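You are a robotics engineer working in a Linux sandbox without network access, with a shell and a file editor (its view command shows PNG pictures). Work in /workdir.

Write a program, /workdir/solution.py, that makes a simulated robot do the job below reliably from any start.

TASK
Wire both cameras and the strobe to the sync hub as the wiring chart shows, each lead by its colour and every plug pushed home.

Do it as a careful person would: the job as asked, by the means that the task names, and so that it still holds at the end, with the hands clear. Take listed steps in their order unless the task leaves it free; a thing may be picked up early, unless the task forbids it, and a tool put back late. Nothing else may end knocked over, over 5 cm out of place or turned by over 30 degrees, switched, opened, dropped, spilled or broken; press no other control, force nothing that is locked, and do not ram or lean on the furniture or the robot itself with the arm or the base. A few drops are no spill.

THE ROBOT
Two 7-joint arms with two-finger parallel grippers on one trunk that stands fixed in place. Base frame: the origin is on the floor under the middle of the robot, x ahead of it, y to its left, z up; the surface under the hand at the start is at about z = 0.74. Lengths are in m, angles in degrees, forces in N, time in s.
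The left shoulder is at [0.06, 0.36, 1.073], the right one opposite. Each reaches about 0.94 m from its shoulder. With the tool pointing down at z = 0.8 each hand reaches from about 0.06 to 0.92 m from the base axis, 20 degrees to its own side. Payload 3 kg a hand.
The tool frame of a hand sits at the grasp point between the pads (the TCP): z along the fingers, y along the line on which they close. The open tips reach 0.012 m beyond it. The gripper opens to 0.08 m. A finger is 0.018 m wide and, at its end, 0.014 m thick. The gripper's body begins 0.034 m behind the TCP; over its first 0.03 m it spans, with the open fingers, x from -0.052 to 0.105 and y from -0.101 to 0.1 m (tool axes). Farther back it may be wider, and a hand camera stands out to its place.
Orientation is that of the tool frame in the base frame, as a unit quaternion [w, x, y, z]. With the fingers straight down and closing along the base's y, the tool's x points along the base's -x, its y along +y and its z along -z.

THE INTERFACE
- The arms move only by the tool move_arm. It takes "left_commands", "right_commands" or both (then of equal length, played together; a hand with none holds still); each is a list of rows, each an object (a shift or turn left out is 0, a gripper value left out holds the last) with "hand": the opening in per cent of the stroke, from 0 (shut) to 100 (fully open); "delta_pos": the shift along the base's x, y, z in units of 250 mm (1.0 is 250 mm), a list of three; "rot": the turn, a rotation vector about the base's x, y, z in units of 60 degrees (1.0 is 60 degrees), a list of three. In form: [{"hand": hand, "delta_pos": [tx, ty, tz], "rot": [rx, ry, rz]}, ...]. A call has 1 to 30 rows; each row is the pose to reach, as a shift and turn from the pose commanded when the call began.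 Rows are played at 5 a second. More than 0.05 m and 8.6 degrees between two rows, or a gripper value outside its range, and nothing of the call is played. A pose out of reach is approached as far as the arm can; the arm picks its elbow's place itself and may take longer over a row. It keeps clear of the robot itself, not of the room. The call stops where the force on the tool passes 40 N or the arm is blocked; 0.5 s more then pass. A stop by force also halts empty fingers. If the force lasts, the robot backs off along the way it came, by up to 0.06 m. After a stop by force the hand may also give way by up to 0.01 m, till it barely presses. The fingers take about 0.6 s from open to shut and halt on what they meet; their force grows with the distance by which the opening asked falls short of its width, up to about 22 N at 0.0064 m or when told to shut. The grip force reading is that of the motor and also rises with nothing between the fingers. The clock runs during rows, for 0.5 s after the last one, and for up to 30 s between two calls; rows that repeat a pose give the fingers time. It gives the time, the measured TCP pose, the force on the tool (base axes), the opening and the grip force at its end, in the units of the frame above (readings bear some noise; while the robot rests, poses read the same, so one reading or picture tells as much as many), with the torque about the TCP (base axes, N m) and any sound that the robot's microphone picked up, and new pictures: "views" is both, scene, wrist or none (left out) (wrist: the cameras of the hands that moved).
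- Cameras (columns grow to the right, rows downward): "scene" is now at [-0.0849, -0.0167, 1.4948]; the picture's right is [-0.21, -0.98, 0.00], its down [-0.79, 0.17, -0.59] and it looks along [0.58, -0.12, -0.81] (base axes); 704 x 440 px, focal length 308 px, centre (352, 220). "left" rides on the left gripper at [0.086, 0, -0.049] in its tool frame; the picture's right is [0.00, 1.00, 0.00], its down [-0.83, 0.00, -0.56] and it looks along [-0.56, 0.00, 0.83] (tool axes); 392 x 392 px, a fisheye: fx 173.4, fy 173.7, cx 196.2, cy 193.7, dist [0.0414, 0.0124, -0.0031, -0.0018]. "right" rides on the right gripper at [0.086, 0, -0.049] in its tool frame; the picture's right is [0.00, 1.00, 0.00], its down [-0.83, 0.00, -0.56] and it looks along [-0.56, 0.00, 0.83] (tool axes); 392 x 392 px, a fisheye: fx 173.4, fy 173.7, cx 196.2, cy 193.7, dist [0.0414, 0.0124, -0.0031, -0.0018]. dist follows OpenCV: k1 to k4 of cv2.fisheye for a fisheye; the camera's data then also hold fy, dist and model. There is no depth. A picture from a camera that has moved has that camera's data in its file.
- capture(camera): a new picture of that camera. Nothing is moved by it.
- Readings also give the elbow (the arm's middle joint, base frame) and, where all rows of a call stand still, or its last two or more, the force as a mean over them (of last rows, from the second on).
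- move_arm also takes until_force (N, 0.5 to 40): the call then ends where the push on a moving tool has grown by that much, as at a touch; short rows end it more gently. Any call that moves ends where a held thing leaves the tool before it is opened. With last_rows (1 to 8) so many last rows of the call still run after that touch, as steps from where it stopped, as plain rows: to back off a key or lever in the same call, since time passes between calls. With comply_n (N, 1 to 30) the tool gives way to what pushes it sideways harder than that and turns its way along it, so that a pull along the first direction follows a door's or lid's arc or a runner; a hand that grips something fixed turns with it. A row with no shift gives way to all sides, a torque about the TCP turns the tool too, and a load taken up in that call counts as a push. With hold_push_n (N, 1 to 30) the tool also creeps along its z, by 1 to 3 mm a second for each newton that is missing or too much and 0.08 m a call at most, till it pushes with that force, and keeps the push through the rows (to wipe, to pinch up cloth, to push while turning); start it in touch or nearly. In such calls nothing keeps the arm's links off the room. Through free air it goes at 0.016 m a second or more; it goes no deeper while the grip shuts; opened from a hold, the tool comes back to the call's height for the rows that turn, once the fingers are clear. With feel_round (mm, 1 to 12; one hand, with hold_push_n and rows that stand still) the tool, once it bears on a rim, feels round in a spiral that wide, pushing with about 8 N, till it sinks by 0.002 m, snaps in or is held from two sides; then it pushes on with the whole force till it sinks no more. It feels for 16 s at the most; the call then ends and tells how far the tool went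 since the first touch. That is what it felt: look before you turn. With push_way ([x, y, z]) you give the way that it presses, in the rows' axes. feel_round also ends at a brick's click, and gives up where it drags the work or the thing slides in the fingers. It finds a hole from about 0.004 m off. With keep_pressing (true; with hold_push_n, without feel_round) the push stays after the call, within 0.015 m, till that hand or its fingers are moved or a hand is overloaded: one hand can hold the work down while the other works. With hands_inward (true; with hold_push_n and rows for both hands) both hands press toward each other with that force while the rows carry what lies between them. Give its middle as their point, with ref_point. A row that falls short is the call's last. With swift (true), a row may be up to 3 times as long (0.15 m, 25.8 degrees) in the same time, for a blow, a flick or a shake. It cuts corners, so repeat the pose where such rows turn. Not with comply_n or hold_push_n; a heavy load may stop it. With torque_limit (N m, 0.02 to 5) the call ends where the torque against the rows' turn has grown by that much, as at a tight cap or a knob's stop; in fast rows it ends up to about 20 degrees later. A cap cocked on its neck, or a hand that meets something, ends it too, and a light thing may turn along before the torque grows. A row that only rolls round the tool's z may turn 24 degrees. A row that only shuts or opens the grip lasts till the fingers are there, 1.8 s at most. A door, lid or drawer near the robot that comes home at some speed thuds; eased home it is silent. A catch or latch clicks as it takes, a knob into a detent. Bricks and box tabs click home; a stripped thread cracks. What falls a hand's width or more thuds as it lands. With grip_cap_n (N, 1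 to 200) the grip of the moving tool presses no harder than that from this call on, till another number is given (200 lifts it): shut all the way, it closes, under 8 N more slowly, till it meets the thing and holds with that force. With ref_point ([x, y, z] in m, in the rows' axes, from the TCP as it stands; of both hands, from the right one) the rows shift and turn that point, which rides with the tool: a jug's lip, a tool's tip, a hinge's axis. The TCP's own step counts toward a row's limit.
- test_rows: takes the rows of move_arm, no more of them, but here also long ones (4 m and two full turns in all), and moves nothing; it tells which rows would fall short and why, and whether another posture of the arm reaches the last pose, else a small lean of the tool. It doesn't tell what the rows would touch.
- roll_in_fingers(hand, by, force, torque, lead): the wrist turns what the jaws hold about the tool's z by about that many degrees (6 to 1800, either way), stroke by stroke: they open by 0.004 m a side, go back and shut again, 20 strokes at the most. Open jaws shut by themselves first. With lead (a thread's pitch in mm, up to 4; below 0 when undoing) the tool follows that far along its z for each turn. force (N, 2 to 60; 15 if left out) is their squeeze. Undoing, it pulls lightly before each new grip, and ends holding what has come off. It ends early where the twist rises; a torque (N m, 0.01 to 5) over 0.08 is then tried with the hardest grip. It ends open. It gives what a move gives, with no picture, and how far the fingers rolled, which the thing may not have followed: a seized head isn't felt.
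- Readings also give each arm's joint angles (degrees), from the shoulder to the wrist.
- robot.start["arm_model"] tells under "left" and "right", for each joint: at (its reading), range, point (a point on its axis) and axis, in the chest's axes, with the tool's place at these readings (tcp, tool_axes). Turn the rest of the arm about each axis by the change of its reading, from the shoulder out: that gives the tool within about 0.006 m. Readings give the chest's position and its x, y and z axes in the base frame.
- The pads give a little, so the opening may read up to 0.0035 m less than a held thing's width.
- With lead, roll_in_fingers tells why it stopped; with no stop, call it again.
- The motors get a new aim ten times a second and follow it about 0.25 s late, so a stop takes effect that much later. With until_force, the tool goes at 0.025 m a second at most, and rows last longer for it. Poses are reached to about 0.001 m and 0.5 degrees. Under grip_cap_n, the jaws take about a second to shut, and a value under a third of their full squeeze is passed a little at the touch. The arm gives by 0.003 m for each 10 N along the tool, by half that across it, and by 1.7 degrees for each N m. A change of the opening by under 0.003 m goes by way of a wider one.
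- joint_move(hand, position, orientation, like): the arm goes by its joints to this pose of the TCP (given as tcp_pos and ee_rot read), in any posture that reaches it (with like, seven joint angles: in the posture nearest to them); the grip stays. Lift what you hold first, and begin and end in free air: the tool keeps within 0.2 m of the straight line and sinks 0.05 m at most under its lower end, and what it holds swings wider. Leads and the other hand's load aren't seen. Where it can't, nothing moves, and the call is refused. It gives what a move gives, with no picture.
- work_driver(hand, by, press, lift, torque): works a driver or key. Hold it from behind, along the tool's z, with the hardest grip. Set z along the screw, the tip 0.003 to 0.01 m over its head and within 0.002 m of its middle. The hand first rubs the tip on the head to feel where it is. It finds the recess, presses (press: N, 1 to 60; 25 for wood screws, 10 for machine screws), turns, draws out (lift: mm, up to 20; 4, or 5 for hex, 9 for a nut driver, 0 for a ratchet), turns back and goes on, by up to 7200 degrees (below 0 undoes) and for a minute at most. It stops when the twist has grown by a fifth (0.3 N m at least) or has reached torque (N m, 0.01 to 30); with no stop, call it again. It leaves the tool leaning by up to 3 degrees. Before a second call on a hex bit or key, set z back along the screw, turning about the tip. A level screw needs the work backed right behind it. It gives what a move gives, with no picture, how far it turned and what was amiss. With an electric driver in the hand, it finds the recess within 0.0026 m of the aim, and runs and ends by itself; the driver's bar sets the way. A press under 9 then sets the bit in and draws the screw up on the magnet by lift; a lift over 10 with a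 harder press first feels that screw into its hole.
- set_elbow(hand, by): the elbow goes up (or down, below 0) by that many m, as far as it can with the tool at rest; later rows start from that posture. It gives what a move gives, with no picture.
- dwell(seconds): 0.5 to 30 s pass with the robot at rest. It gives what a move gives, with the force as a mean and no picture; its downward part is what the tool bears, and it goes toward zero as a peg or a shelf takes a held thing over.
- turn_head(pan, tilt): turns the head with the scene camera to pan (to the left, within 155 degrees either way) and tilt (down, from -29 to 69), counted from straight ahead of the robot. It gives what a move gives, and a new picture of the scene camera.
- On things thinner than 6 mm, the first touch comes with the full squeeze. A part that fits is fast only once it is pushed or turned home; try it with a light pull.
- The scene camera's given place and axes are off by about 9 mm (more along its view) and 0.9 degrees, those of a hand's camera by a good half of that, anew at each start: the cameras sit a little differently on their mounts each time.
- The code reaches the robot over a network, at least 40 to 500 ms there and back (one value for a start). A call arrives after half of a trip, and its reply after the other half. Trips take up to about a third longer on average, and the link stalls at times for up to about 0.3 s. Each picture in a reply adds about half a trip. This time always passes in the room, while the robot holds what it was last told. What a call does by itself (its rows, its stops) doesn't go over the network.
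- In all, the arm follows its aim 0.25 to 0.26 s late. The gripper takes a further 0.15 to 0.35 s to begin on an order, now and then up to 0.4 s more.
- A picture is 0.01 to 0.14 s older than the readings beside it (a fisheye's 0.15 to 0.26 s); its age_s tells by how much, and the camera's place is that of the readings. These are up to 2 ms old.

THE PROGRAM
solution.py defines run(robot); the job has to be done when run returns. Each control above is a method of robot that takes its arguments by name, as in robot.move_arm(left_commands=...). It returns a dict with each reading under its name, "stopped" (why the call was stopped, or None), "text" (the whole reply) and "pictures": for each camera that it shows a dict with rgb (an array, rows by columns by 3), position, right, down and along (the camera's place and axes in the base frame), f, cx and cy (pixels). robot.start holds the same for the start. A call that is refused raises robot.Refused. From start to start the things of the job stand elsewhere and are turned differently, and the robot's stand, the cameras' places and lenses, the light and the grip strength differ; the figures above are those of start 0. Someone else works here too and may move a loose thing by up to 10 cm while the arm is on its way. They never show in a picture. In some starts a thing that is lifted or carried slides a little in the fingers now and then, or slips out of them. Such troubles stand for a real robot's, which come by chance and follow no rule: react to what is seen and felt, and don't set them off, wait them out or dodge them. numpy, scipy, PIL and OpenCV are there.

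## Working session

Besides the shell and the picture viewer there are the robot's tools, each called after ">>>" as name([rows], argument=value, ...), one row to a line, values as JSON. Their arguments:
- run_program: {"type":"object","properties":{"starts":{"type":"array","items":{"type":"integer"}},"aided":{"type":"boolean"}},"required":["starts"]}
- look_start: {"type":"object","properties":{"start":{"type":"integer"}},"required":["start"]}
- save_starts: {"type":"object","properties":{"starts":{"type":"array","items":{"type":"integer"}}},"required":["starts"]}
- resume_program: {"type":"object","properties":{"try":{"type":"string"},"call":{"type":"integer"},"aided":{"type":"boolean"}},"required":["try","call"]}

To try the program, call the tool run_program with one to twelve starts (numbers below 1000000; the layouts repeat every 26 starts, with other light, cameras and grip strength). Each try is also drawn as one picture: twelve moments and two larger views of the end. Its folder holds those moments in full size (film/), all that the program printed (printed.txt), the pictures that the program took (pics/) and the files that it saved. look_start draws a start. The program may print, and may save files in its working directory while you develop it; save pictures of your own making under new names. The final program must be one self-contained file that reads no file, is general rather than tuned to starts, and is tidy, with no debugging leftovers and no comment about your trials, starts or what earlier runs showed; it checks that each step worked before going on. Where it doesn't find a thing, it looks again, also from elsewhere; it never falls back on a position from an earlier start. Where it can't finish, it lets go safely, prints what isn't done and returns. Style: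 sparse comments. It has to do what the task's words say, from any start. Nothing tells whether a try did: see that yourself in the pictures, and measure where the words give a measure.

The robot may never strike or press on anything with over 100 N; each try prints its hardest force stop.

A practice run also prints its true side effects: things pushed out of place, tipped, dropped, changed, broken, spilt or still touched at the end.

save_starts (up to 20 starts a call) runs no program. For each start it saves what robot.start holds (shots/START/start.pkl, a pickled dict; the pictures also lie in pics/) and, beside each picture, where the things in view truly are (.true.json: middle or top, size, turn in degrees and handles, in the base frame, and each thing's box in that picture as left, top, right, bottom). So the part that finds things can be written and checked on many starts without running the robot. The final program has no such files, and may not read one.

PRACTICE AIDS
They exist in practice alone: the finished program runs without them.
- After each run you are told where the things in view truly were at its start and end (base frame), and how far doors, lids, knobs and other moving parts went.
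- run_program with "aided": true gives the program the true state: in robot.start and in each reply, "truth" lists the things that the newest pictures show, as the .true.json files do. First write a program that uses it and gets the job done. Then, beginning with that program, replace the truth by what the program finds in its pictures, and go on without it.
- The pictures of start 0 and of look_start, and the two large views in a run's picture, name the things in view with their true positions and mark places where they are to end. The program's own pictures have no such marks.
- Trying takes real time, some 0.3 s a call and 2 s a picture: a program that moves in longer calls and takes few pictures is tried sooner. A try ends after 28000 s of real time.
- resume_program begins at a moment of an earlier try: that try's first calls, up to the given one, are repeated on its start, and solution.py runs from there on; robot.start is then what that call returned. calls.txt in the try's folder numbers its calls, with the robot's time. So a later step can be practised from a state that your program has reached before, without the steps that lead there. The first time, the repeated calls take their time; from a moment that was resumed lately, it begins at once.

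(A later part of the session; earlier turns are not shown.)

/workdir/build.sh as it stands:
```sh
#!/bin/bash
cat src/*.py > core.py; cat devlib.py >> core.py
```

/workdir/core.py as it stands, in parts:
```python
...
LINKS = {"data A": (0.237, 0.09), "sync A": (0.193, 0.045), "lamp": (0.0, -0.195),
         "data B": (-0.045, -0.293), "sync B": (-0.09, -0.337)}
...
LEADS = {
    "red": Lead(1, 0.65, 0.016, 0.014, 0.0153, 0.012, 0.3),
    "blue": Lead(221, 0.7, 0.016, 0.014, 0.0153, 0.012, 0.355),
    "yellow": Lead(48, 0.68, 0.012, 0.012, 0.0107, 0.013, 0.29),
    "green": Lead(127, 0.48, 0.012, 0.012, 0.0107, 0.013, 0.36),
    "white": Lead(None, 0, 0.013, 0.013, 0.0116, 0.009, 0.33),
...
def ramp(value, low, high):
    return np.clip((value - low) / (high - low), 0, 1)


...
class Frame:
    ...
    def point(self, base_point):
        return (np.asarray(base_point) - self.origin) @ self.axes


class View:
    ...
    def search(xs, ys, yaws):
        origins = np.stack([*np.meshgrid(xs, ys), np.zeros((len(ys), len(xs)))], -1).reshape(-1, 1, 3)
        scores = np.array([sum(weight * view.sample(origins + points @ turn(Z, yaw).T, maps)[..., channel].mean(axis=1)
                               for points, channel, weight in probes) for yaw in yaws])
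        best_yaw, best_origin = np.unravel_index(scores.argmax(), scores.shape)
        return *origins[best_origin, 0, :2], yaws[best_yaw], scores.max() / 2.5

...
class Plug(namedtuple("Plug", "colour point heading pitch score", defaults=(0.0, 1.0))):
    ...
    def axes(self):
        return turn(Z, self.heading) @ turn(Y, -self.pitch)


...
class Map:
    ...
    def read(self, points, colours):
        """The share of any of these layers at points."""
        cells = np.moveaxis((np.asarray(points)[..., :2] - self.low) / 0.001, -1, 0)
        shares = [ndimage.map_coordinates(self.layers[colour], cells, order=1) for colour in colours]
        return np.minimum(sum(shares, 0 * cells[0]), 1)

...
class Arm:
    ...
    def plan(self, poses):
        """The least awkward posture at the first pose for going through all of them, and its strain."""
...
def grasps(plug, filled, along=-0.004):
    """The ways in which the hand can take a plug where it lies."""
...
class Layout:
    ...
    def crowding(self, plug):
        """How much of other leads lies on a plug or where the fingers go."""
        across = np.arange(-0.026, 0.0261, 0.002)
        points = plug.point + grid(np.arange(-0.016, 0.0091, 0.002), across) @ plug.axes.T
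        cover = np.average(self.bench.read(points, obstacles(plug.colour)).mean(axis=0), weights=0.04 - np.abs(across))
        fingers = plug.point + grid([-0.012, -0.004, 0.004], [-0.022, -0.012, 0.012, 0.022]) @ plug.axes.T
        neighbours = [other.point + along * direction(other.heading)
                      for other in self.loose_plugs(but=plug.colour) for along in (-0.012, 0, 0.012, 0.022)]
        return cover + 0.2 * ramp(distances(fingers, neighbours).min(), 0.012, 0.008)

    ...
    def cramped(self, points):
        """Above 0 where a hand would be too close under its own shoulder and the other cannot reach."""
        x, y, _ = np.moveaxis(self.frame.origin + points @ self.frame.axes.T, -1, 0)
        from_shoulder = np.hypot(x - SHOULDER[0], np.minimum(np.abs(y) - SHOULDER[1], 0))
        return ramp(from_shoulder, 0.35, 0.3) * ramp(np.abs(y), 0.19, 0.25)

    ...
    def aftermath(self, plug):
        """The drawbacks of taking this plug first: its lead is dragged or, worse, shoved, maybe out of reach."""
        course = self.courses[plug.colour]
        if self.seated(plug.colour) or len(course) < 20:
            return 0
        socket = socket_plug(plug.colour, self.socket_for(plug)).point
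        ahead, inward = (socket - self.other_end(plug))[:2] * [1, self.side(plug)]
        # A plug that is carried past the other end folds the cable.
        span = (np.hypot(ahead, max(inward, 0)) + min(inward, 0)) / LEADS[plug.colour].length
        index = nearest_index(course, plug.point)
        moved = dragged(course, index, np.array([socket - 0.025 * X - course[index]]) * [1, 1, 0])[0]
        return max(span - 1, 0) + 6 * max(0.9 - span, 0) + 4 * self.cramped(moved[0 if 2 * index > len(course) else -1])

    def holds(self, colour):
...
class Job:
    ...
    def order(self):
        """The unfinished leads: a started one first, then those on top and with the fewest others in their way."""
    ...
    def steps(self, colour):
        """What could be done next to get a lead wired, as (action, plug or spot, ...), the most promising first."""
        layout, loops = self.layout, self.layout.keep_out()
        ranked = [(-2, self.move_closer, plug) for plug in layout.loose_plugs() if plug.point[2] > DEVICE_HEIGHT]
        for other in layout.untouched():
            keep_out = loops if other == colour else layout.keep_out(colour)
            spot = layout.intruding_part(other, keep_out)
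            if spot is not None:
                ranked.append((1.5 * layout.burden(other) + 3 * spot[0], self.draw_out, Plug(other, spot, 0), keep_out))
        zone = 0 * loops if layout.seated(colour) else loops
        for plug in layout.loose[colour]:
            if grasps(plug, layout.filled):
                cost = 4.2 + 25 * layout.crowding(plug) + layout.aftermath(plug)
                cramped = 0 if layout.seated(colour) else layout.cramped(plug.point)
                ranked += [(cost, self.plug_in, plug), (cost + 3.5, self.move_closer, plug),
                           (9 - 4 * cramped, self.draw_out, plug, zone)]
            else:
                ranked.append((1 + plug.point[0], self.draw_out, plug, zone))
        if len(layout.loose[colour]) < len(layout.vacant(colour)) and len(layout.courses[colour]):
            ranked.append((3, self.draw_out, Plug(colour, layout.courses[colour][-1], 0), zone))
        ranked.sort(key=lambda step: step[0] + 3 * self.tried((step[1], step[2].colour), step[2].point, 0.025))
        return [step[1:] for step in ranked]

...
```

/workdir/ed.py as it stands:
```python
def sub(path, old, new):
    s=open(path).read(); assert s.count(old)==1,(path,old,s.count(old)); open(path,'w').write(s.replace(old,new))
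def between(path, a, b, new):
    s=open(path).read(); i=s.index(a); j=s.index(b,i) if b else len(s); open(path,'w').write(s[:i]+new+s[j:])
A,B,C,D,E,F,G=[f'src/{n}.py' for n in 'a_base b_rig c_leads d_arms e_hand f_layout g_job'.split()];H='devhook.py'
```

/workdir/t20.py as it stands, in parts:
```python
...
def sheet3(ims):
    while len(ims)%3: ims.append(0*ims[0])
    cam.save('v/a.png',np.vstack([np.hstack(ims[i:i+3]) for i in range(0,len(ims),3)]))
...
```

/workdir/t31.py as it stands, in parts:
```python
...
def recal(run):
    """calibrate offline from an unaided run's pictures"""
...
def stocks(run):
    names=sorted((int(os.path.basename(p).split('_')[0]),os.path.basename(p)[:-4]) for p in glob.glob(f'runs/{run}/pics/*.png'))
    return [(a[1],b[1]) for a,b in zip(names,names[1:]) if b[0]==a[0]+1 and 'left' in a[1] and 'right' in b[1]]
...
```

View /workdir/v/a.png

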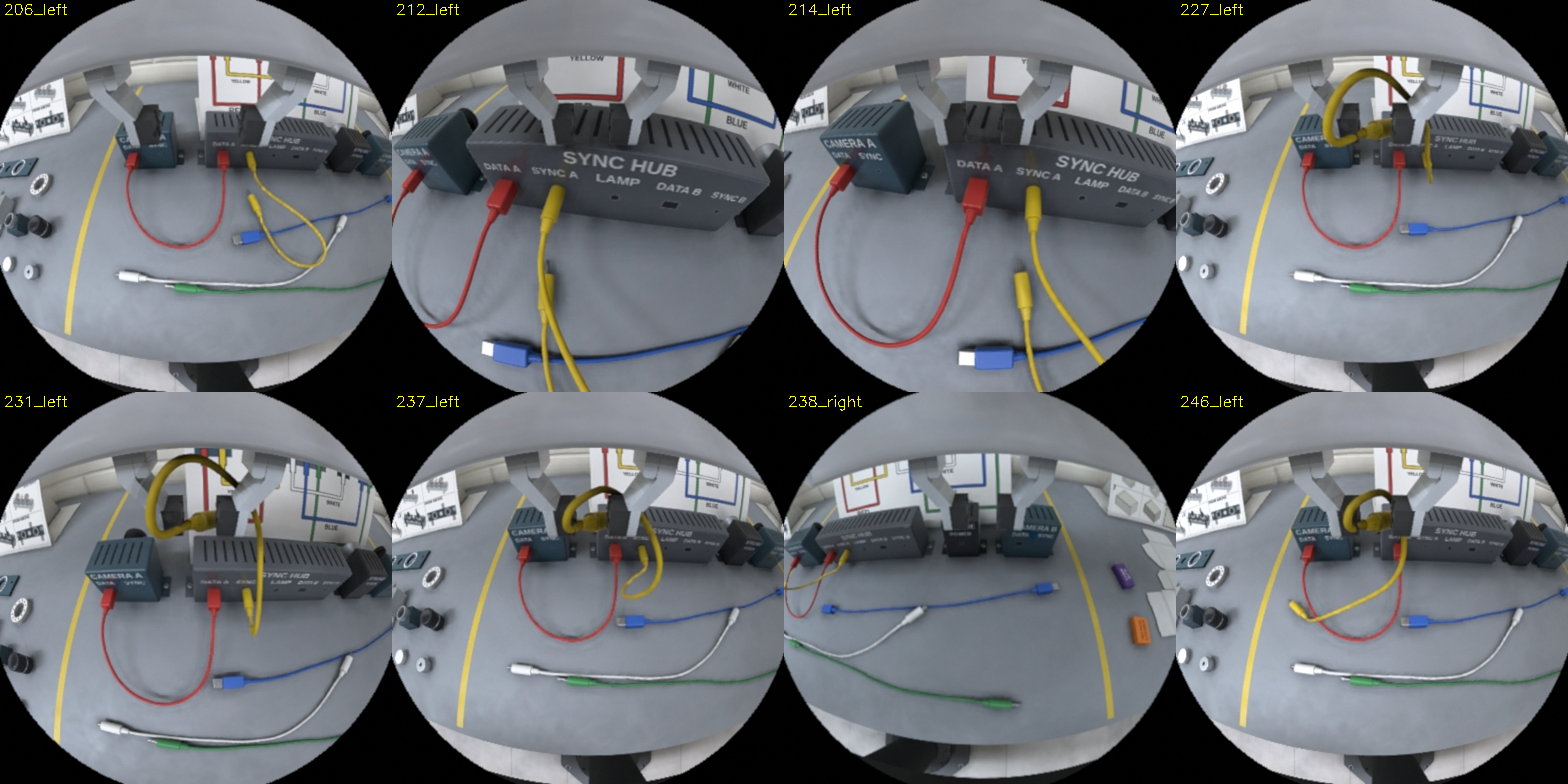

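```bash
cd /workdir && cat > t34.py <<'EOF'
import re,glob,numpy as np
from core import *
SOCK={'white':LINKS['lamp'],'red':LINKS['data A'],'blue':LINKS['data B'],'yellow':LINKS['sync A'],'green':LINKS['sync B']}
rows=[]
def P(l):
    m=re.search(r'<(\w+) \[([^\]]*)\]',l);return m[1],np.array(m[2].split(),float)
for f in sorted(glob.glob('runs/02[2-4]_*/log.txt')+glob.glob('runs/032_*/log.txt')):
    L=open(f).read().split('\n');loose={};open_={};cur=None
    for l in L:
        b=l.split('] ',1)[-1]
        if b.startswith('STOCK'):
            loose={}
            for o in open_.values(): o['stocks']+=1
        elif b.startswith('     <'): c,p=P(b);loose.setdefault(c,[]).append(p)
        elif b.startswith('plug_in'): cur=P(b)
        elif 'TROUBLE' in b:
            for o in open_.values(): o['tr']+=1
        elif b.startswith('  push True') and cur:
            c,p=cur
            if c in open_: rows.append(open_.pop(c))
            elif len(loose.get(c,[]))==2:
                q=max(loose[c],key=lambda q:np.linalg.norm(q-p));side=1 if p[1]>q[1] else -1
                y=max(SOCK[c]) if side>0 else min(SOCK[c]);a,i=-0.0145-q[0],(y-q[1])*side
                open_[c]=dict(run=f[5:-8],c=c,span=(np.hypot(a,max(i,0))+min(i,0))/LEADS[c].length,stocks=0,tr=0)
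    for o in open_.values(): o['stocks']+=20;rows.append(o)
for lo,hi in ((-2,.3),(.3,.45),(.45,.6),(.6,.75),(.75,.9),(.9,1.2),(1.2,3)):
    R=[r for r in rows if lo<=r['span']<hi]
    if R: print(lo,hi,len(R),'stocks',np.mean([r['stocks'] for r in R]).round(2),'troubles',np.mean([r['tr'] for r in R]).round(2),sorted(r['stocks'] for r in R)[-12:])
EOF
python t34.py
```

```text
-2 0.3 1 stocks 3.0 troubles 0.0 [3]
0.45 0.6 3 stocks 2.0 troubles 0.0 [1, 1, 4]
0.6 0.75 5 stocks 1.0 troubles 0.0 [1, 1, 1, 1, 1]
0.75 0.9 7 stocks 1.0 troubles 0.0 [1, 1, 1, 1, 1, 1, 1]
0.9 1.2 74 stocks 1.72 troubles 0.09 [2, 2, 2, 2, 2, 2, 3, 3, 3, 4, 4, 35]
1.2 3 82 stocks 1.24 troubles 0.11 [2, 2, 2, 2, 2, 2, 2, 2, 3, 4, 4, 5]
```

```bash
cd /workdir && cat > e4.py <<'EOF'
from ed import *
sub(F,'''        """How much of other leads lies on a plug or where the fingers go."""
''','''        """How much of other leads lies on a plug or where the fingers go, or hangs there from a socket."""
''')
sub(F,'''[-0.022, -0.012, 0.012, 0.022]) @ plug.axes.T''','''[-0.022, -0.012, 0, 0.012, 0.022]) @ plug.axes.T''')
sub(F,'''        return cover + 0.2 * ramp(''','''        neighbours += [np.array([x, y, 0]) for y in self.filled for x in np.arange(-0.09, -0.03, 0.01)]
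        return cover + 0.2 * ramp(''')
sub(F,'''        return max(span - 1, 0) + 6 * max(0.9 - span, 0) + 4 * self.cramped(moved[0 if 2 * index > len(course) else -1])
''','''        trailing = moved[0 if 2 * index > len(course) else -1]
        return max(span - 1, 0) + 12 * max(0.9 - span, 0) + 4 * self.cramped(trailing)
''')
sub(G,'''                cost = 4.2 + 25 * layout.crowding(plug) + layout.aftermath(plug)
''','''                aftermath = layout.aftermath(plug)
                cost = 4.2 + 25 * layout.crowding(plug) + aftermath
''')
sub(G,'''(9 - 4 * cramped, self.draw_out, plug, zone)]''','''(9 - 4 * cramped + 0.1 * aftermath, self.draw_out, plug, zone)]''')
EOF
python e4.py && ./build.sh && sed -i 's/    V=\[View(pic(run,n),frame,mounts\[n.split(._.)\[1\]\]) for n in hands\[10:12\]\]/    V=[View(pic(run,n),frame,mounts[n.split("_")[1]]) for n in stocks(run)[0]]/' t31.py && rm runs/037_start116/cal.pkl && cat > t35.py <<'EOF'
from t31 import *
ims=[]
for a in sys.argv[1:]:
    r,s,ks=a.split(':');run=f'{r}_start{s}';recal(run);St=stocks(run)
    for k in map(int,ks.split(',')):
        j,S=job(run,St[k]);L=j.layout;c=j.order()[0]
        print([(p.point.round(3).tolist()[:2],round(float(25*L.crowding(p)),1),round(float(L.aftermath(p)),1),len(grasps(p,L.filled))) for p in L.loose[c]])
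        ims.append(plan(j,S,f'{s}/{k}'))
sheet3(ims)
EOF
python t35.py 037:116:6,7 037:123:0,1,2,3,4,5,6,7,8,9
```

```text
[ 0.54470458 -0.05238307  0.73993389 -0.04412304] 24 [np.float64(-0.423), np.float64(0.32200000000000073)]
[([-0.14, -0.306], 0.0, 7.9, 2), ([-0.1, 0.03], 5.6, 0.8, 2)]
116/6 ygbw draw:y pinch x0 2.6
[([-0.074, 0.04], 5.0, 0.0, 1)]
116/7 ybgw draw:y move_plug x0 0.6
[ 0.64536919  0.0980439   0.74007026 -0.15413901] 21 [np.float64(-0.42449999999999993), np.float64(0.3230000000000008)]
[([-0.026, -0.264], 0.0, 8.0, 0), ([-0.074, 0.078], 0.0, 0.6, 0)]
123/0 ybwrg draw:w pinch x0 3.1
[([-0.026, -0.264], 0.0, 8.1, 0), ([-0.072, 0.076], 0.0, 0.6, 0)]
123/1 ybwgr draw:y rake x0 4.9
[([-0.14, 0.078], 0.1, 0.5, 2), ([-0.028, -0.25], 0.0, 5.4, 0)]
123/2 ybwgr draw:y move_plug x0 3.7
[([-0.064, -0.156], 1.9, 3.4, 0), ([-0.132, 0.18], 0.0, 0.2, 2)]
123/3 ybwgr draw:y pinch x0 2.7
[([-0.13, 0.302], 0.0, 0.6, 2), ([-0.09, -0.042], 2.6, 0.0, 0)]
123/4 ybwgr draw:y pinch x0 2.9
[([-0.152, 0.18], 2.1, 0.3, 2), ([-0.162, -0.162], 0.0, 2.8, 2)]
123/5 ybgrw plug:y x0 0.6
[([-0.142, 0.248], 9.8, 0.0, 2)]
123/6 yrbwg draw:y pinch x0 0.9
[([-0.14, 0.25], 8.1, 0.0, 2)]
123/7 yrbwg draw:y pinch x0 1.0
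[([-0.14, 0.25], 8.2, 0.0, 2)]
123/8 yrbwg draw:y pinch x0 1.1
[([-0.142, 0.25], 7.9, 0.0, 2)]
123/9 yrbwg draw:y pinch x0 1.0
```

View /workdir/v/a.png

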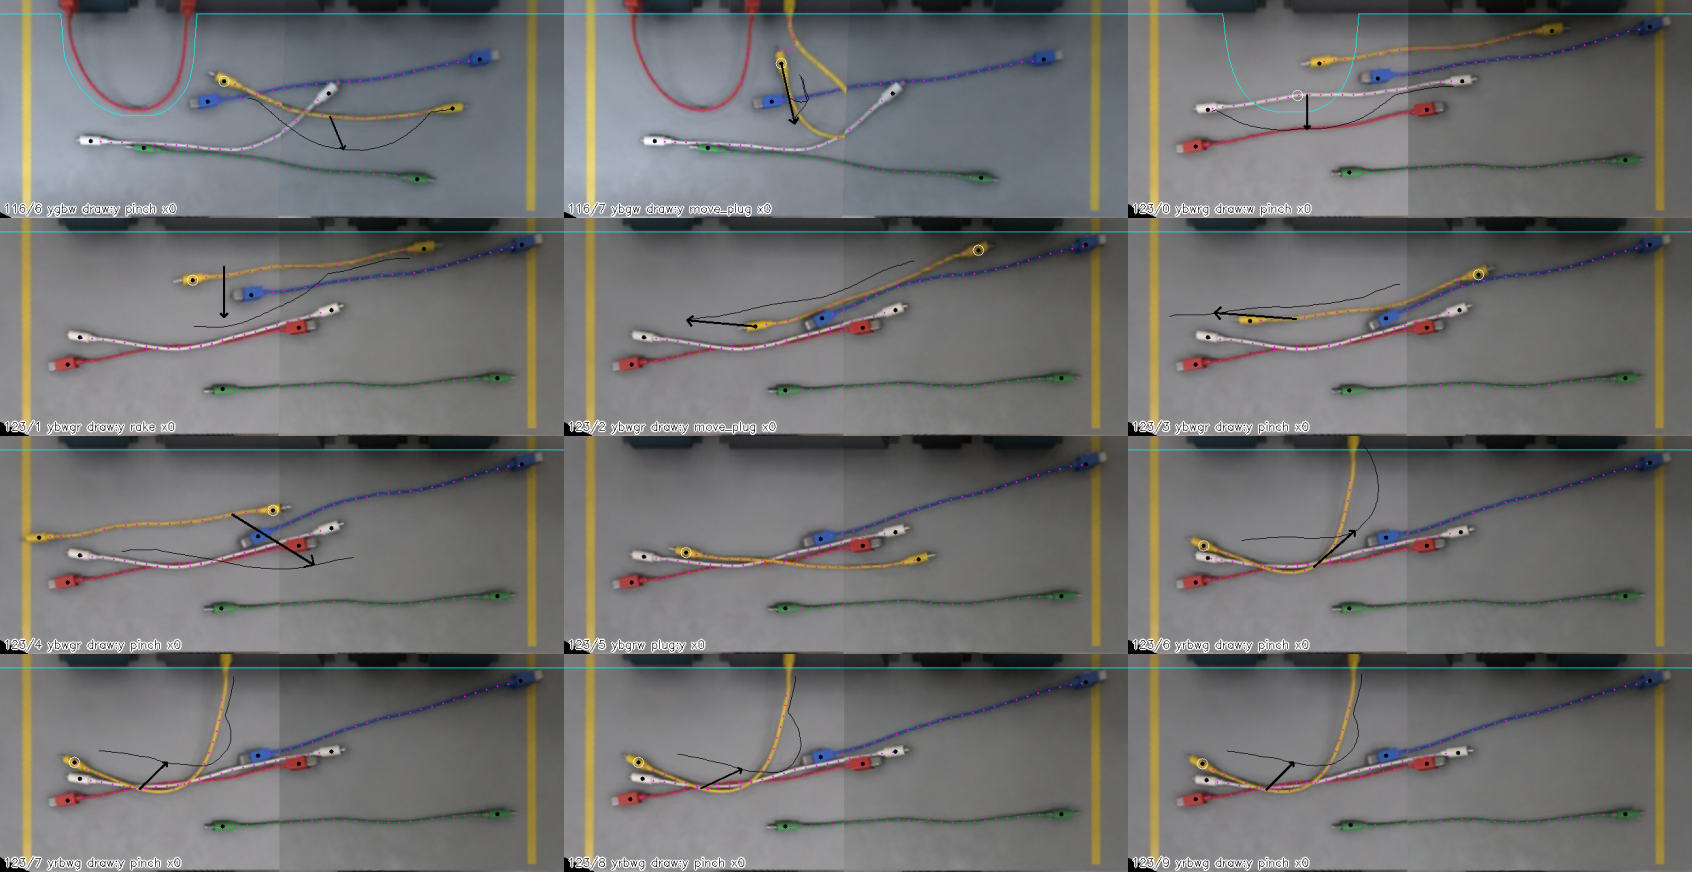

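```bash
cd /workdir && cat src/*.py > solution.py && awk 'length>120{print FILENAME": "FNR}' solution.py; python -c "import solution; print('ok')"; cp solution.py final_v3.py
```

```text
ok
```

>>> run_program(starts=[124,125,128,129,130,131,134,135,142,143,148,149], aided=false)

```text
start 124: the program ran to its end; ended at 1211 s after 416 calls; force stops 0; side effects: none; picture: runs/038_start124/film.png
truly, at the start (base frame, m): red lead middle [0.436, 0.111, 0.743]; red plug middle [0.437, 0.284, 0.747], turned 0.0 degrees; red plug middle [0.434, -0.063, 0.747], turned 179.0 degrees; green lead middle [0.515, -0.069, 0.743]; green plug middle [0.498, 0.134, 0.746], turned 5.0 degrees; green plug middle [0.533, -0.272, 0.746], turned -175.0 degrees; white lead middle [0.595, -0.105, 0.743]; white plug middle [0.598, 0.081, 0.746], turned -1.0 degrees; white plug middle [0.589, -0.292, 0.746], turned 179.0 degrees; blue lead middle [0.657, -0.151, 0.743]; blue plug middle [0.647, 0.052, 0.747], turned 4.0 degrees; blue plug middle [0.667, -0.354, 0.747], turned -177.0 degrees; yellow lead middle [0.64, -0.021, 0.744]; yellow plug middle [0.622, 0.152, 0.746], turned 1.0 degrees; yellow plug middle [0.68, -0.19, 0.746], turned -162.0 degrees; lens middle [0.565, 0.455, 0.759], turned 90.0 degrees
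truly, at the end (base frame, m): red lead middle [0.594, 0.209, 0.768]; red plug middle [0.682, 0.285, 0.78], turned -90.0 degrees; red plug middle [0.682, 0.138, 0.78], turned -90.0 degrees; green lead middle [0.593, -0.167, 0.766]; green plug middle [0.683, -0.042, 0.78], turned -90.0 degrees; green plug middle [0.683, -0.289, 0.78], turned -90.0 degrees; white lead middle [0.593, -0.047, 0.766]; white plug middle [0.681, 0.048, 0.78], turned 91.0 degrees; white plug middle [0.681, -0.146, 0.78], turned 89.0 degrees; blue lead middle [0.598, -0.117, 0.759]; blue plug middle [0.682, 0.003, 0.781], turned -90.0 degrees; blue plug middle [0.683, -0.245, 0.78], turned -90.0 degrees; yellow lead middle [0.594, 0.167, 0.766]; yellow plug middle [0.683, 0.241, 0.78], turned -92.0 degrees; yellow plug middle [0.683, 0.093, 0.78], turned 86.0 degrees; diffuser cap middle [0.485, 0.54, 0.746], turned 90.0 degrees
truly, parts that move: tag box left front ear turns from 90 (shut) to 0 (open) degrees: -0 at the start, -0 to -0 on the way, -0 at the end
A blue plug is in its socket.
A blue plug is in its socket.
A yellow plug is in its socket.
A yellow plug is in its socket.
A white plug is in its socket.
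A white plug is in its socket.
A green plug is in its socket.
A green plug is in its socket.
A red plug is in its socket.
A red plug is in its socket.
All five leads are wired.

start 125: the program ran to its end; ended at 1045 s after 350 calls; force stops 0; side effects: none; picture: runs/038_start125/film.png
truly, at the start (base frame, m): red lead middle [0.415, 0.136, 0.743]; red plug middle [0.425, 0.309, 0.747], turned -8.0 degrees; red plug middle [0.41, -0.037, 0.747], turned 175.0 degrees; green lead middle [0.455, 0.181, 0.743]; green plug middle [0.442, 0.382, 0.746], turned 15.0 degrees; green plug middle [0.447, -0.022, 0.746], turned -179.0 degrees; white lead middle [0.482, 0.094, 0.743]; white plug middle [0.492, 0.28, 0.746], turned -3.0 degrees; white plug middle [0.47, -0.092, 0.746], turned 177.0 degrees; blue lead middle [0.558, 0.038, 0.743]; blue plug middle [0.53, 0.24, 0.747], turned 8.0 degrees; blue plug middle [0.586, -0.163, 0.747], turned -172.0 degrees; yellow lead middle [0.564, 0.186, 0.743]; yellow plug middle [0.543, 0.359, 0.746], turned 7.0 degrees; yellow plug middle [0.586, 0.014, 0.746], turned -173.0 degrees; lens middle [0.515, 0.555, 0.759], turned 90.0 degrees
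truly, at the end (base frame, m): red lead middle [0.544, 0.309, 0.769]; red plug middle [0.632, 0.385, 0.78], turned -90.0 degrees; red plug middle [0.632, 0.238, 0.78], turned -90.0 degrees; green lead middle [0.544, -0.067, 0.762]; green plug middle [0.633, 0.058, 0.78], turned -90.0 degrees; green plug middle [0.633, -0.189, 0.78], turned -90.0 degrees; white lead middle [0.544, 0.048, 0.76]; white plug middle [0.631, 0.148, 0.78], turned -90.0 degrees; white plug middle [0.631, -0.047, 0.78], turned -90.0 degrees; blue lead middle [0.546, -0.022, 0.758]; blue plug middle [0.633, 0.103, 0.78], turned -90.0 degrees; blue plug middle [0.633, -0.145, 0.78], turned -90.0 degrees; yellow lead middle [0.544, 0.27, 0.769]; yellow plug middle [0.633, 0.341, 0.78], turned 90.0 degrees; yellow plug middle [0.633, 0.193, 0.78], turned 90.0 degrees; knurled nut middle [0.435, 0.56, 0.748], turned 90.0 degrees
truly, parts that move: tag box left front ear turns from 90 (shut) to 0 (open) degrees: -0 at the start, -0 to -0 on the way, -0 at the end
A blue plug is in its socket.
A blue plug is in its socket.
A yellow plug is in its socket.
A yellow plug is in its socket.
A white plug is in its socket.
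A white plug is in its socket.
A green plug is in its socket.
A green plug is in its socket.
A red plug is in its socket.
A red plug is in its socket.
All five leads are wired.

start 128: the program ran to its end; ended at 2667 s after 1103 calls; force stops 0; side effects: none; picture: runs/038_start128/film.png
truly, at the start (base frame, m): red lead middle [0.293, -0.049, 0.743]; red plug middle [0.31, 0.123, 0.747], turned -5.0 degrees; red plug middle [0.277, -0.222, 0.747], turned 175.0 degrees; green lead middle [0.476, -0.242, 0.765]; green plug middle [0.572, -0.092, 0.834], turned 2.0 degrees; green plug middle [0.435, -0.433, 0.746], turned 170.0 degrees; white lead middle [0.494, 0.044, 0.743]; white plug middle [0.479, 0.23, 0.746], turned 0.0 degrees; white plug middle [0.524, -0.14, 0.746], turned -172.0 degrees; blue lead middle [0.453, -0.136, 0.743]; blue plug middle [0.448, 0.067, 0.747], turned 2.0 degrees; blue plug middle [0.459, -0.339, 0.747], turned -177.0 degrees; yellow lead middle [0.5, -0.011, 0.744]; yellow plug middle [0.536, 0.159, 0.746], turned -10.0 degrees; yellow plug middle [0.461, -0.18, 0.746], turned 166.0 degrees; wiring chart middle [0.812, 0.082, 0.873], turned -90.0 degrees
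truly, at the end (base frame, m): red lead middle [0.444, 0.159, 0.766]; red plug middle [0.532, 0.235, 0.78], turned -90.0 degrees; red plug middle [0.533, 0.088, 0.78], turned -90.0 degrees; green lead middle [0.449, -0.216, 0.759]; green plug middle [0.533, -0.092, 0.78], turned -90.0 degrees; green plug middle [0.533, -0.339, 0.78], turned -90.0 degrees; white lead middle [0.445, -0.094, 0.765]; white plug middle [0.531, -0.002, 0.78], turned 90.0 degrees; white plug middle [0.531, -0.197, 0.78], turned 91.0 degrees; blue lead middle [0.461, -0.194, 0.766]; blue plug middle [0.533, -0.047, 0.78], turned -90.0 degrees; blue plug middle [0.533, -0.295, 0.78], turned -90.0 degrees; yellow lead middle [0.445, 0.113, 0.764]; yellow plug middle [0.533, 0.191, 0.78], turned -90.0 degrees; yellow plug middle [0.533, 0.043, 0.78], turned -90.0 degrees; camera module middle [0.415, 0.485, 0.761], turned -76.0 degrees
A yellow plug is in its socket.
A yellow plug is in its socket.
A red plug is in its socket.
A red plug is in its socket.
Setback: something is in the way at the white plug.
A blue plug is in its socket.
Setback: the lead is caught.
A blue plug is in its socket.
Setback: the lead is caught.
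Setback: the fingers do not hold just the green cable.
Setback: the fingers do not hold just the green cable.
Setback: the fingers do not hold just the green cable.
Setback: the fingers do not hold just the green cable.
A white plug is in its socket.
Setback: the fingers do not hold just the green cable.
A white plug is in its socket.
Setback: the lead is caught.
A blue plug is in its socket.
Setback: the lead is caught.
Setback: the lead is caught.
Setback: something is in the way at the green cable.
Setback: the lead is caught.
Setback: something is in the way at the green cable.
Setback: the right arm fell short.
A blue plug is in its socket.
A green plug is in its socket.
A green plug is in its socket.
All five leads are wired.

start 129: the program ran to its end; ended at 1146 s after 465 calls; force stops 0; side effects: none; picture: runs/038_start129/film.png
truly, at the start (base frame, m): red lead middle [0.385, 0.066, 0.743]; red plug middle [0.409, 0.238, 0.747], turned -8.0 degrees; red plug middle [0.362, -0.106, 0.747], turned 172.0 degrees; green lead middle [0.333, -0.098, 0.743]; green plug middle [0.323, 0.105, 0.746], turned 3.0 degrees; green plug middle [0.344, -0.302, 0.746], turned -177.0 degrees; white lead middle [0.442, -0.16, 0.744]; white plug middle [0.411, 0.022, 0.746], turned -3.0 degrees; white plug middle [0.505, -0.336, 0.746], turned -160.0 degrees; blue lead middle [0.472, -0.112, 0.743]; blue plug middle [0.502, 0.089, 0.747], turned -13.0 degrees; blue plug middle [0.439, -0.313, 0.747], turned 171.0 degrees; yellow lead middle [0.491, -0.011, 0.743]; yellow plug middle [0.485, 0.163, 0.746], turned -1.0 degrees; yellow plug middle [0.496, -0.185, 0.746], turned -180.0 degrees; wiring chart middle [0.848, -0.013, 0.873],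 turned -97.0 degrees
truly, at the end (base frame, m): red lead middle [0.494, 0.159, 0.766]; red plug middle [0.582, 0.235, 0.78], turned -90.0 degrees; red plug middle [0.582, 0.088, 0.78], turned -90.0 degrees; green lead middle [0.504, -0.232, 0.767]; green plug middle [0.583, -0.092, 0.78], turned -90.0 degrees; green plug middle [0.583, -0.339, 0.78], turned -90.0 degrees; white lead middle [0.493, -0.103, 0.763]; white plug middle [0.581, -0.002, 0.78], turned -90.0 degrees; white plug middle [0.581, -0.197, 0.78], turned -89.0 degrees; blue lead middle [0.495, -0.173, 0.76]; blue plug middle [0.583, -0.047, 0.78], turned -90.0 degrees; blue plug middle [0.583, -0.295, 0.78], turned -90.0 degrees; yellow lead middle [0.495, 0.117, 0.766]; yellow plug middle [0.583, 0.191, 0.78], turned -84.0 degrees; yellow plug middle [0.583, 0.043, 0.78], turned -91.0 degrees; diffuser cap middle [0.385, 0.49, 0.746], turned 90.0 degrees
A yellow plug is in its socket.
A yellow plug is in its socket.
A red plug is in its socket.
A red plug is in its socket.
A blue plug is in its socket.
A blue plug is in its socket.
A green plug is in its socket.
Setback: something is in the way at the green plug.
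A green plug is in its socket.
Setback: the fingers do not hold just the white cable.
A white plug is in its socket.
A white plug is in its socket.
All five leads are wired.

start 130: the program ran to its end; ended at 1231 s after 521 calls; force stops 1, the hardest at 40 N; side effects: none; picture: runs/038_start130/film.png
truly, at the start (base frame, m): red lead middle [0.305, -0.132, 0.743]; red plug middle [0.294, 0.041, 0.747], turned 4.0 degrees; red plug middle [0.316, -0.305, 0.747], turned -176.0 degrees; green lead middle [0.434, -0.247, 0.744]; green plug middle [0.507, -0.057, 0.746], turned -22.0 degrees; green plug middle [0.382, -0.443, 0.746], turned 165.0 degrees; white lead middle [0.421, -0.067, 0.744]; white plug middle [0.371, 0.112, 0.746], turned 16.0 degrees; white plug middle [0.496, -0.236, 0.747], turned -147.0 degrees; blue lead middle [0.451, -0.217, 0.743]; blue plug middle [0.421, -0.02, 0.747], turned -9.0 degrees; blue plug middle [0.497, -0.415, 0.747], turned -174.0 degrees; yellow lead middle [0.441, 0.007, 0.744]; yellow plug middle [0.464, 0.179, 0.746], turned -6.0 degrees; yellow plug middle [0.387, -0.157, 0.746], turned 151.0 degrees; wiring chart middle [0.749, -0.148, 0.873], turned -90.0 degrees
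truly, at the end (base frame, m): red lead middle [0.444, 0.109, 0.767]; red plug middle [0.532, 0.185, 0.78], turned -90.0 degrees; red plug middle [0.532, 0.038, 0.78], turned -90.0 degrees; green lead middle [0.448, -0.259, 0.767]; green plug middle [0.533, -0.142, 0.78], turned 90.0 degrees; green plug middle [0.533, -0.389, 0.78], turned 91.0 degrees; white lead middle [0.445, -0.152, 0.759]; white plug middle [0.531, -0.052, 0.78], turned -90.0 degrees; white plug middle [0.531, -0.247, 0.78], turned -89.0 degrees; blue lead middle [0.447, -0.231, 0.764]; blue plug middle [0.533, -0.097, 0.78], turned -90.0 degrees; blue plug middle [0.533, -0.345, 0.78], turned -90.0 degrees; yellow lead middle [0.445, 0.063, 0.766]; yellow plug middle [0.533, 0.141, 0.78], turned -90.0 degrees; yellow plug middle [0.533, -0.007, 0.78], turned -90.0 degrees; motion logger middle [0.385, -0.57, 0.748], turned -10.0 degrees
A yellow plug is in its socket.
A yellow plug is in its socket.
A red plug is in its socket.
A red plug is in its socket.
Setback: something is in the way at the green cable.
A blue plug is in its socket.
Setback: the blue plug was gripped too high.
A blue plug is in its socket.
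Setback: the fingers do not hold just the white cable.
Setback: the white cable is not where it seemed to be.
A white plug is in its socket.
A white plug is in its socket.
A green plug is in its socket.
A green plug is in its socket.
All five leads are wired.

start 131: the program ran to its end; ended at 1033 s after 399 calls; force stops 0; side effects: none; picture: runs/038_start131/film.png
truly, at the start (base frame, m): red lead middle [0.454, 0.106, 0.743]; red plug middle [0.441, 0.279, 0.747], turned 4.0 degrees; red plug middle [0.467, -0.067, 0.747], turned -176.0 degrees; green lead middle [0.534, -0.237, 0.743]; green plug middle [0.509, -0.035, 0.746], turned 7.0 degrees; green plug middle [0.562, -0.439, 0.746], turned -173.0 degrees; white lead middle [0.548, -0.053, 0.745]; white plug middle [0.551, 0.128, 0.746], turned 12.0 degrees; white plug middle [0.544, -0.234, 0.747], turned -164.0 degrees; blue lead middle [0.544, -0.036, 0.743]; blue plug middle [0.477, 0.154, 0.747], turned 9.0 degrees; blue plug middle [0.611, -0.227, 0.747], turned -172.0 degrees; yellow lead middle [0.591, 0.072, 0.743]; yellow plug middle [0.576, 0.245, 0.746], turned 5.0 degrees; yellow plug middle [0.607, -0.101, 0.746], turned -175.0 degrees; motion logger middle [0.535, -0.52, 0.748], turned -10.0 degrees
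truly, at the end (base frame, m): red lead middle [0.594, 0.159, 0.766]; red plug middle [0.682, 0.235, 0.78], turned -90.0 degrees; red plug middle [0.682, 0.088, 0.78], turned -90.0 degrees; green lead middle [0.594, -0.217, 0.764]; green plug middle [0.683, -0.092, 0.78], turned -90.0 degrees; green plug middle [0.683, -0.339, 0.78], turned -90.0 degrees; white lead middle [0.6, -0.109, 0.761]; white plug middle [0.681, -0.002, 0.78], turned -90.0 degrees; white plug middle [0.681, -0.197, 0.78], turned -89.0 degrees; blue lead middle [0.595, -0.169, 0.762]; blue plug middle [0.683, -0.047, 0.78], turned -90.0 degrees; blue plug middle [0.683, -0.295, 0.78], turned -90.0 degrees; yellow lead middle [0.594, 0.114, 0.764]; yellow plug middle [0.683, 0.191, 0.78], turned -90.0 degrees; yellow plug middle [0.683, 0.043, 0.78], turned -90.0 degrees; diffuser cap middle [0.485, 0.49, 0.746], turned 90.0 degrees
A yellow plug is in its socket.
A yellow plug is in its socket.
A red plug is in its socket.
A red plug is in its socket.
A white plug is in its socket.
A white plug is in its socket.
A blue plug is in its socket.
A blue plug is in its socket.
A green plug is in its socket.
A green plug is in its socket.
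All five leads are wired.

start 134: the program ran to its end; ended at 1004 s after 393 calls; force stops 0; side effects: none; picture: runs/038_start134/film.png
truly, at the start (base frame, m): red lead middle [0.429, 0.057, 0.743]; red plug middle [0.458, 0.228, 0.747], turned -9.0 degrees; red plug middle [0.4, -0.114, 0.747], turned 170.0 degrees; green lead middle [0.426, -0.057, 0.744]; green plug middle [0.437, 0.147, 0.746], turned -4.0 degrees; green plug middle [0.416, -0.261, 0.746], turned 177.0 degrees; white lead middle [0.546, -0.125, 0.743]; white plug middle [0.549, 0.056, 0.746], turned 13.0 degrees; white plug middle [0.493, -0.303, 0.746], turned 162.0 degrees; blue lead middle [0.541, -0.121, 0.744]; blue plug middle [0.526, 0.081, 0.747], turned -5.0 degrees; blue plug middle [0.562, -0.322, 0.747], turned 176.0 degrees; yellow lead middle [0.613, -0.026, 0.743]; yellow plug middle [0.625, 0.148, 0.746], turned -2.0 degrees; yellow plug middle [0.602, -0.199, 0.746], turned 176.0 degrees; wiring chart middle [0.866, 0.045, 0.873], turned -93.0 degrees
truly, at the end (base frame, m): red lead middle [0.543, 0.16, 0.768]; red plug middle [0.632, 0.235, 0.78], turned -90.0 degrees; red plug middle [0.632, 0.089, 0.78], turned -90.0 degrees; green lead middle [0.543, -0.216, 0.766]; green plug middle [0.633, -0.092, 0.78], turned -90.0 degrees; green plug middle [0.633, -0.339, 0.78], turned -90.0 degrees; white lead middle [0.544, -0.098, 0.764]; white plug middle [0.631, -0.002, 0.78], turned 90.0 degrees; white plug middle [0.631, -0.197, 0.78], turned 90.0 degrees; blue lead middle [0.544, -0.172, 0.764]; blue plug middle [0.632, -0.047, 0.78], turned -90.0 degrees; blue plug middle [0.633, -0.295, 0.78], turned -90.0 degrees; yellow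 lead middle [0.544, 0.119, 0.768]; yellow plug middle [0.633, 0.191, 0.78], turned 90.0 degrees; yellow plug middle [0.633, 0.043, 0.78], turned 90.0 degrees; diffuser cap middle [0.435, 0.49, 0.746], turned 90.0 degrees
A yellow plug is in its socket.
A yellow plug is in its socket.
A white plug is in its socket.
A white plug is in its socket.
A blue plug is in its socket.
A blue plug is in its socket.
A green plug is in its socket.
A green plug is in its socket.
A red plug is in its socket.
A red plug is in its socket.
All five leads are wired.

start 135: the program ran to its end; ended at 1322 s after 492 calls; force stops 1, the hardest at 40 N; side effects: none; picture: runs/038_start135/film.png
truly, at the start (base frame, m): red lead middle [0.501, 0.088, 0.743]; red plug middle [0.533, 0.258, 0.747], turned -9.0 degrees; red plug middle [0.464, -0.081, 0.747], turned 172.0 degrees; green lead middle [0.487, -0.09, 0.744]; green plug middle [0.461, 0.112, 0.746], turned 11.0 degrees; green plug middle [0.496, -0.293, 0.746], turned -177.0 degrees; white lead middle [0.656, 0.057, 0.743]; white plug middle [0.65, 0.244, 0.746], turned 0.0 degrees; white plug middle [0.663, -0.13, 0.746], turned -178.0 degrees; blue lead middle [0.605, -0.173, 0.743]; blue plug middle [0.588, 0.03, 0.747], turned 5.0 degrees; blue plug middle [0.615, -0.376, 0.747], turned -179.0 degrees; yellow lead middle [0.556, 0.022, 0.75]; yellow plug middle [0.671, 0.142, 0.746], turned -26.0 degrees; yellow plug middle [0.397, -0.034, 0.746], turned 91.0 degrees; lens middle [0.565, 0.405, 0.759], turned 90.0 degrees
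truly, at the end (base frame, m): red lead middle [0.594, 0.159, 0.766]; red plug middle [0.682, 0.235, 0.78], turned -90.0 degrees; red plug middle [0.683, 0.088, 0.78], turned -90.0 degrees; green lead middle [0.594, -0.216, 0.762]; green plug middle [0.683, -0.092, 0.78], turned -90.0 degrees; green plug middle [0.683, -0.339, 0.78], turned -90.0 degrees; white lead middle [0.593, -0.101, 0.76]; white plug middle [0.681, -0.002, 0.78], turned -90.0 degrees; white plug middle [0.681, -0.197, 0.779], turned -89.0 degrees; blue lead middle [0.595, -0.172, 0.761]; blue plug middle [0.682, -0.047, 0.78], turned -90.0 degrees; blue plug middle [0.682, -0.295, 0.78], turned -90.0 degrees; yellow lead middle [0.596, 0.119, 0.766]; yellow plug middle [0.683, 0.191, 0.78], turned 89.0 degrees; yellow plug middle [0.683, 0.043, 0.78], turned 90.0 degrees; diffuser cap middle [0.485, 0.49, 0.746], turned 90.0 degrees
A white plug is in its socket.
A white plug is in its socket.
A blue plug is in its socket.
A blue plug is in its socket.
A yellow plug is in its socket.
A yellow plug is in its socket.
A green plug is in its socket.
A green plug is in its socket.
A red plug is in its socket.
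A red plug is in its socket.
All five leads are wired.

start 142: the program ran to its end; ended at 1074 s after 426 calls; force stops 0; side effects: none; picture: runs/038_start142/film.png
truly, at the start (base frame, m): red lead middle [0.284, -0.026, 0.743]; red plug middle [0.288, 0.147, 0.747], turned -1.0 degrees; red plug middle [0.281, -0.2, 0.747], turned 179.0 degrees; green lead middle [0.324, -0.106, 0.743]; green plug middle [0.347, 0.097, 0.746], turned -6.0 degrees; green plug middle [0.303, -0.309, 0.746], turned 174.0 degrees; white lead middle [0.479, -0.02, 0.744]; white plug middle [0.46, 0.164, 0.746], turned -2.0 degrees; white plug middle [0.549, -0.189, 0.746], turned -145.0 degrees; blue lead middle [0.446, -0.195, 0.743]; blue plug middle [0.413, 0.006, 0.747], turned 9.0 degrees; blue plug middle [0.476, -0.396, 0.747], turned -172.0 degrees; yellow lead middle [0.468, -0.116, 0.744]; yellow plug middle [0.536, 0.042, 0.746], turned -15.0 degrees; yellow plug middle [0.363, -0.253, 0.746], turned 133.0 degrees; lens middle [0.415, 0.355, 0.759], turned 90.0 degrees
truly, at the end (base frame, m): red lead middle [0.444, 0.11, 0.766]; red plug middle [0.532, 0.185, 0.78], turned -90.0 degrees; red plug middle [0.532, 0.038, 0.78], turned -90.0 degrees; green lead middle [0.443, -0.268, 0.764]; green plug middle [0.533, -0.142, 0.78], turned -89.0 degrees; green plug middle [0.533, -0.389, 0.78], turned -90.0 degrees; white lead middle [0.445, -0.149, 0.761]; white plug middle [0.531, -0.052, 0.78], turned -91.0 degrees; white plug middle [0.531, -0.247, 0.78], turned 104.0 degrees; blue lead middle [0.444, -0.222, 0.763]; blue plug middle [0.533, -0.097, 0.78], turned -90.0 degrees; blue plug middle [0.532, -0.345, 0.78], turned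 -90.0 degrees; yellow lead middle [0.444, 0.069, 0.77]; yellow plug middle [0.533, 0.141, 0.78], turned 89.0 degrees; yellow plug middle [0.533, -0.007, 0.78], turned 92.0 degrees; motion logger middle [0.385, -0.57, 0.748], turned -10.0 degrees
A red plug is in its socket.
A red plug is in its socket.
A white plug is in its socket.
A white plug is in its socket.
A yellow plug is in its socket.
A yellow plug is in its socket.
A blue plug is in its socket.
A blue plug is in its socket.
A green plug is in its socket.
A green plug is in its socket.
All five leads are wired.

start 143: the program ran to its end; ended at 1533 s after 585 calls; force stops 0; side effects: none; picture: runs/038_start143/film.png
truly, at the start (base frame, m): red lead middle [0.497, 0.131, 0.743]; red plug middle [0.563, 0.291, 0.747], turned -22.0 degrees; red plug middle [0.434, -0.031, 0.747], turned 160.0 degrees; green lead middle [0.466, -0.132, 0.743]; green plug middle [0.539, 0.057, 0.746], turned -30.0 degrees; green plug middle [0.435, -0.332, 0.746], turned 175.0 degrees; white lead middle [0.577, 0.032, 0.743]; white plug middle [0.565, 0.213, 0.746], turned -16.0 degrees; white plug middle [0.643, -0.14, 0.746], turned -158.0 degrees; blue lead middle [0.587, -0.197, 0.743]; blue plug middle [0.56, 0.005, 0.747], turned 9.0 degrees; blue plug middle [0.611, -0.399, 0.747], turned -173.0 degrees; yellow lead middle [0.576, -0.008, 0.75]; yellow plug middle [0.622, 0.156, 0.746], turned -24.0 degrees; yellow plug middle [0.596, -0.173, 0.746], turned -158.0 degrees; lens middle [0.565, 0.405, 0.759], turned 90.0 degrees
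truly, at the end (base frame, m): red lead middle [0.594, 0.16, 0.765]; red plug middle [0.682, 0.235, 0.78], turned -90.0 degrees; red plug middle [0.682, 0.088, 0.78], turned -90.0 degrees; green lead middle [0.594, -0.217, 0.764]; green plug middle [0.683, -0.092, 0.78], turned -90.0 degrees; green plug middle [0.683, -0.339, 0.78], turned -90.0 degrees; white lead middle [0.595, -0.1, 0.759]; white plug middle [0.681, -0.001, 0.78], turned -91.0 degrees; white plug middle [0.681, -0.197, 0.78], turned -90.0 degrees; blue lead middle [0.594, -0.172, 0.763]; blue plug middle [0.682, -0.047, 0.78], turned -90.0 degrees; blue plug middle [0.683, -0.295, 0.78], turned -90.0 degrees; yellow lead middle [0.594, 0.115, 0.767]; yellow plug middle [0.683, 0.191, 0.78], turned -90.0 degrees; yellow plug middle [0.683, 0.043, 0.78], turned -90.0 degrees; diffuser cap middle [0.485, 0.49, 0.746], turned 90.0 degrees
Setback: the white cable is not where it seemed to be.
A white plug is in its socket.
A white plug is in its socket.
A blue plug is in its socket.
A blue plug is in its socket.
A red plug is in its socket.
A red plug is in its socket.
A yellow plug is in its socket.
A yellow plug is in its socket.
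A green plug is in its socket.
A green plug is in its socket.
All five leads are wired.

start 148: the program ran to its end; ended at 1040 s after 422 calls; force stops 0; side effects: none; picture: runs/038_start148/film.png
truly, at the start (base frame, m): red lead middle [0.366, 0.194, 0.743]; red plug middle [0.377, 0.367, 0.747], turned -3.0 degrees; red plug middle [0.349, 0.022, 0.747], turned 171.0 degrees; green lead middle [0.357, -0.007, 0.743]; green plug middle [0.39, 0.195, 0.746], turned -9.0 degrees; green plug middle [0.324, -0.208, 0.746], turned 171.0 degrees; white lead middle [0.446, 0.044, 0.744]; white plug middle [0.456, 0.23, 0.746], turned -1.0 degrees; white plug middle [0.445, -0.143, 0.746], turned -180.0 degrees; blue lead middle [0.465, 0.099, 0.743]; blue plug middle [0.435, 0.3, 0.747], turned 1.0 degrees; blue plug middle [0.5, -0.101, 0.747], turned -171.0 degrees; yellow lead middle [0.557, 0.231, 0.743]; yellow plug middle [0.568, 0.404, 0.746], turned -3.0 degrees; yellow plug middle [0.548, 0.057, 0.746], turned 177.0 degrees; lens middle [0.465, 0.505, 0.759], turned 90.0 degrees
truly, at the end (base frame, m): red lead middle [0.493, 0.259, 0.768]; red plug middle [0.582, 0.335, 0.78], turned -90.0 degrees; red plug middle [0.582, 0.189, 0.78], turned -91.0 degrees; green lead middle [0.494, -0.117, 0.763]; green plug middle [0.583, 0.008, 0.78], turned -90.0 degrees; green plug middle [0.583, -0.239, 0.78], turned -90.0 degrees; white lead middle [0.494, -0.004, 0.761]; white plug middle [0.581, 0.098, 0.78], turned -90.0 degrees; white plug middle [0.581, -0.097, 0.78], turned -90.0 degrees; blue lead middle [0.495, -0.071, 0.759]; blue plug middle [0.583, 0.053, 0.78], turned -90.0 degrees; blue plug middle [0.583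, -0.195, 0.78], turned -90.0 degrees; yellow lead middle [0.494, 0.221, 0.769]; yellow plug middle [0.583, 0.291, 0.78], turned 90.0 degrees; yellow plug middle [0.583, 0.143, 0.78], turned 89.0 degrees; knurled nut middle [0.385, 0.51, 0.748], turned 90.0 degrees
truly, parts that move: tag box left front ear turns from 90 (shut) to 0 (open) degrees: -0 at the start, -0 to -0 on the way, -0 at the end
A yellow plug is in its socket.
A yellow plug is in its socket.
A blue plug is in its socket.
A blue plug is in its socket.
A white plug is in its socket.
A white plug is in its socket.
A red plug is in its socket.
A red plug is in its socket.
A green plug is in its socket.
A green plug is in its socket.
All five leads are wired.

start 149: the program ran to its end; ended at 1166 s after 422 calls; force stops 0; side effects: none; picture: runs/038_start149/film.png
truly, at the start (base frame, m): red lead middle [0.476, 0.186, 0.743]; red plug middle [0.45, 0.358, 0.747], turned 9.0 degrees; red plug middle [0.503, 0.015, 0.747], turned -171.0 degrees; green lead middle [0.419, -0.07, 0.743]; green plug middle [0.411, 0.134, 0.746], turned 3.0 degrees; green plug middle [0.43, -0.274, 0.746], turned -177.0 degrees; white lead middle [0.526, 0.151, 0.743]; white plug middle [0.505, 0.337, 0.746], turned 6.0 degrees; white plug middle [0.545, -0.035, 0.746], turned -174.0 degrees; blue lead middle [0.582, -0.108, 0.743]; blue plug middle [0.55, 0.093, 0.747], turned 8.0 degrees; blue plug middle [0.623, -0.308, 0.747], turned -167.0 degrees; yellow lead middle [0.595, 0.006, 0.743]; yellow plug middle [0.572, 0.178, 0.746], turned 8.0 degrees; yellow plug middle [0.62, -0.166, 0.746], turned -172.0 degrees; lens middle [0.515, 0.505, 0.759], turned 90.0 degrees
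truly, at the end (base frame, m): red lead middle [0.544, 0.259, 0.766]; red plug middle [0.632, 0.335, 0.78], turned -90.0 degrees; red plug middle [0.632, 0.188, 0.78], turned -90.0 degrees; green lead middle [0.544, -0.116, 0.764]; green plug middle [0.633, 0.008, 0.78], turned -90.0 degrees; green plug middle [0.633, -0.239, 0.78], turned -90.0 degrees; white lead middle [0.543, 0.003, 0.764]; white plug middle [0.631, 0.099, 0.78], turned 90.0 degrees; white plug middle [0.631, -0.097, 0.78], turned 90.0 degrees; blue lead middle [0.546, -0.072, 0.76]; blue plug middle [0.633, 0.054, 0.78], turned -90.0 degrees; blue plug middle [0.633, -0.195, 0.78], turned -90.0 degrees; yellow lead middle [0.546, 0.216, 0.763]; yellow plug middle [0.633, 0.292, 0.78], turned -90.0 degrees; yellow plug middle [0.633, 0.143, 0.78], turned -91.0 degrees; knurled nut middle [0.435, 0.51, 0.748], turned 90.0 degrees
truly, parts that move: tag box left front ear turns from 90 (shut) to 0 (open) degrees: -0 at the start, -0 to -0 on the way, -0 at the end
A yellow plug is in its socket.
A yellow plug is in its socket.
A blue plug is in its socket.
A blue plug is in its socket.
A white plug is in its socket.
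A white plug is in its socket.
A red plug is in its socket.
A red plug is in its socket.
A green plug is in its socket.
A green plug is in its socket.
All five leads are wired.
```

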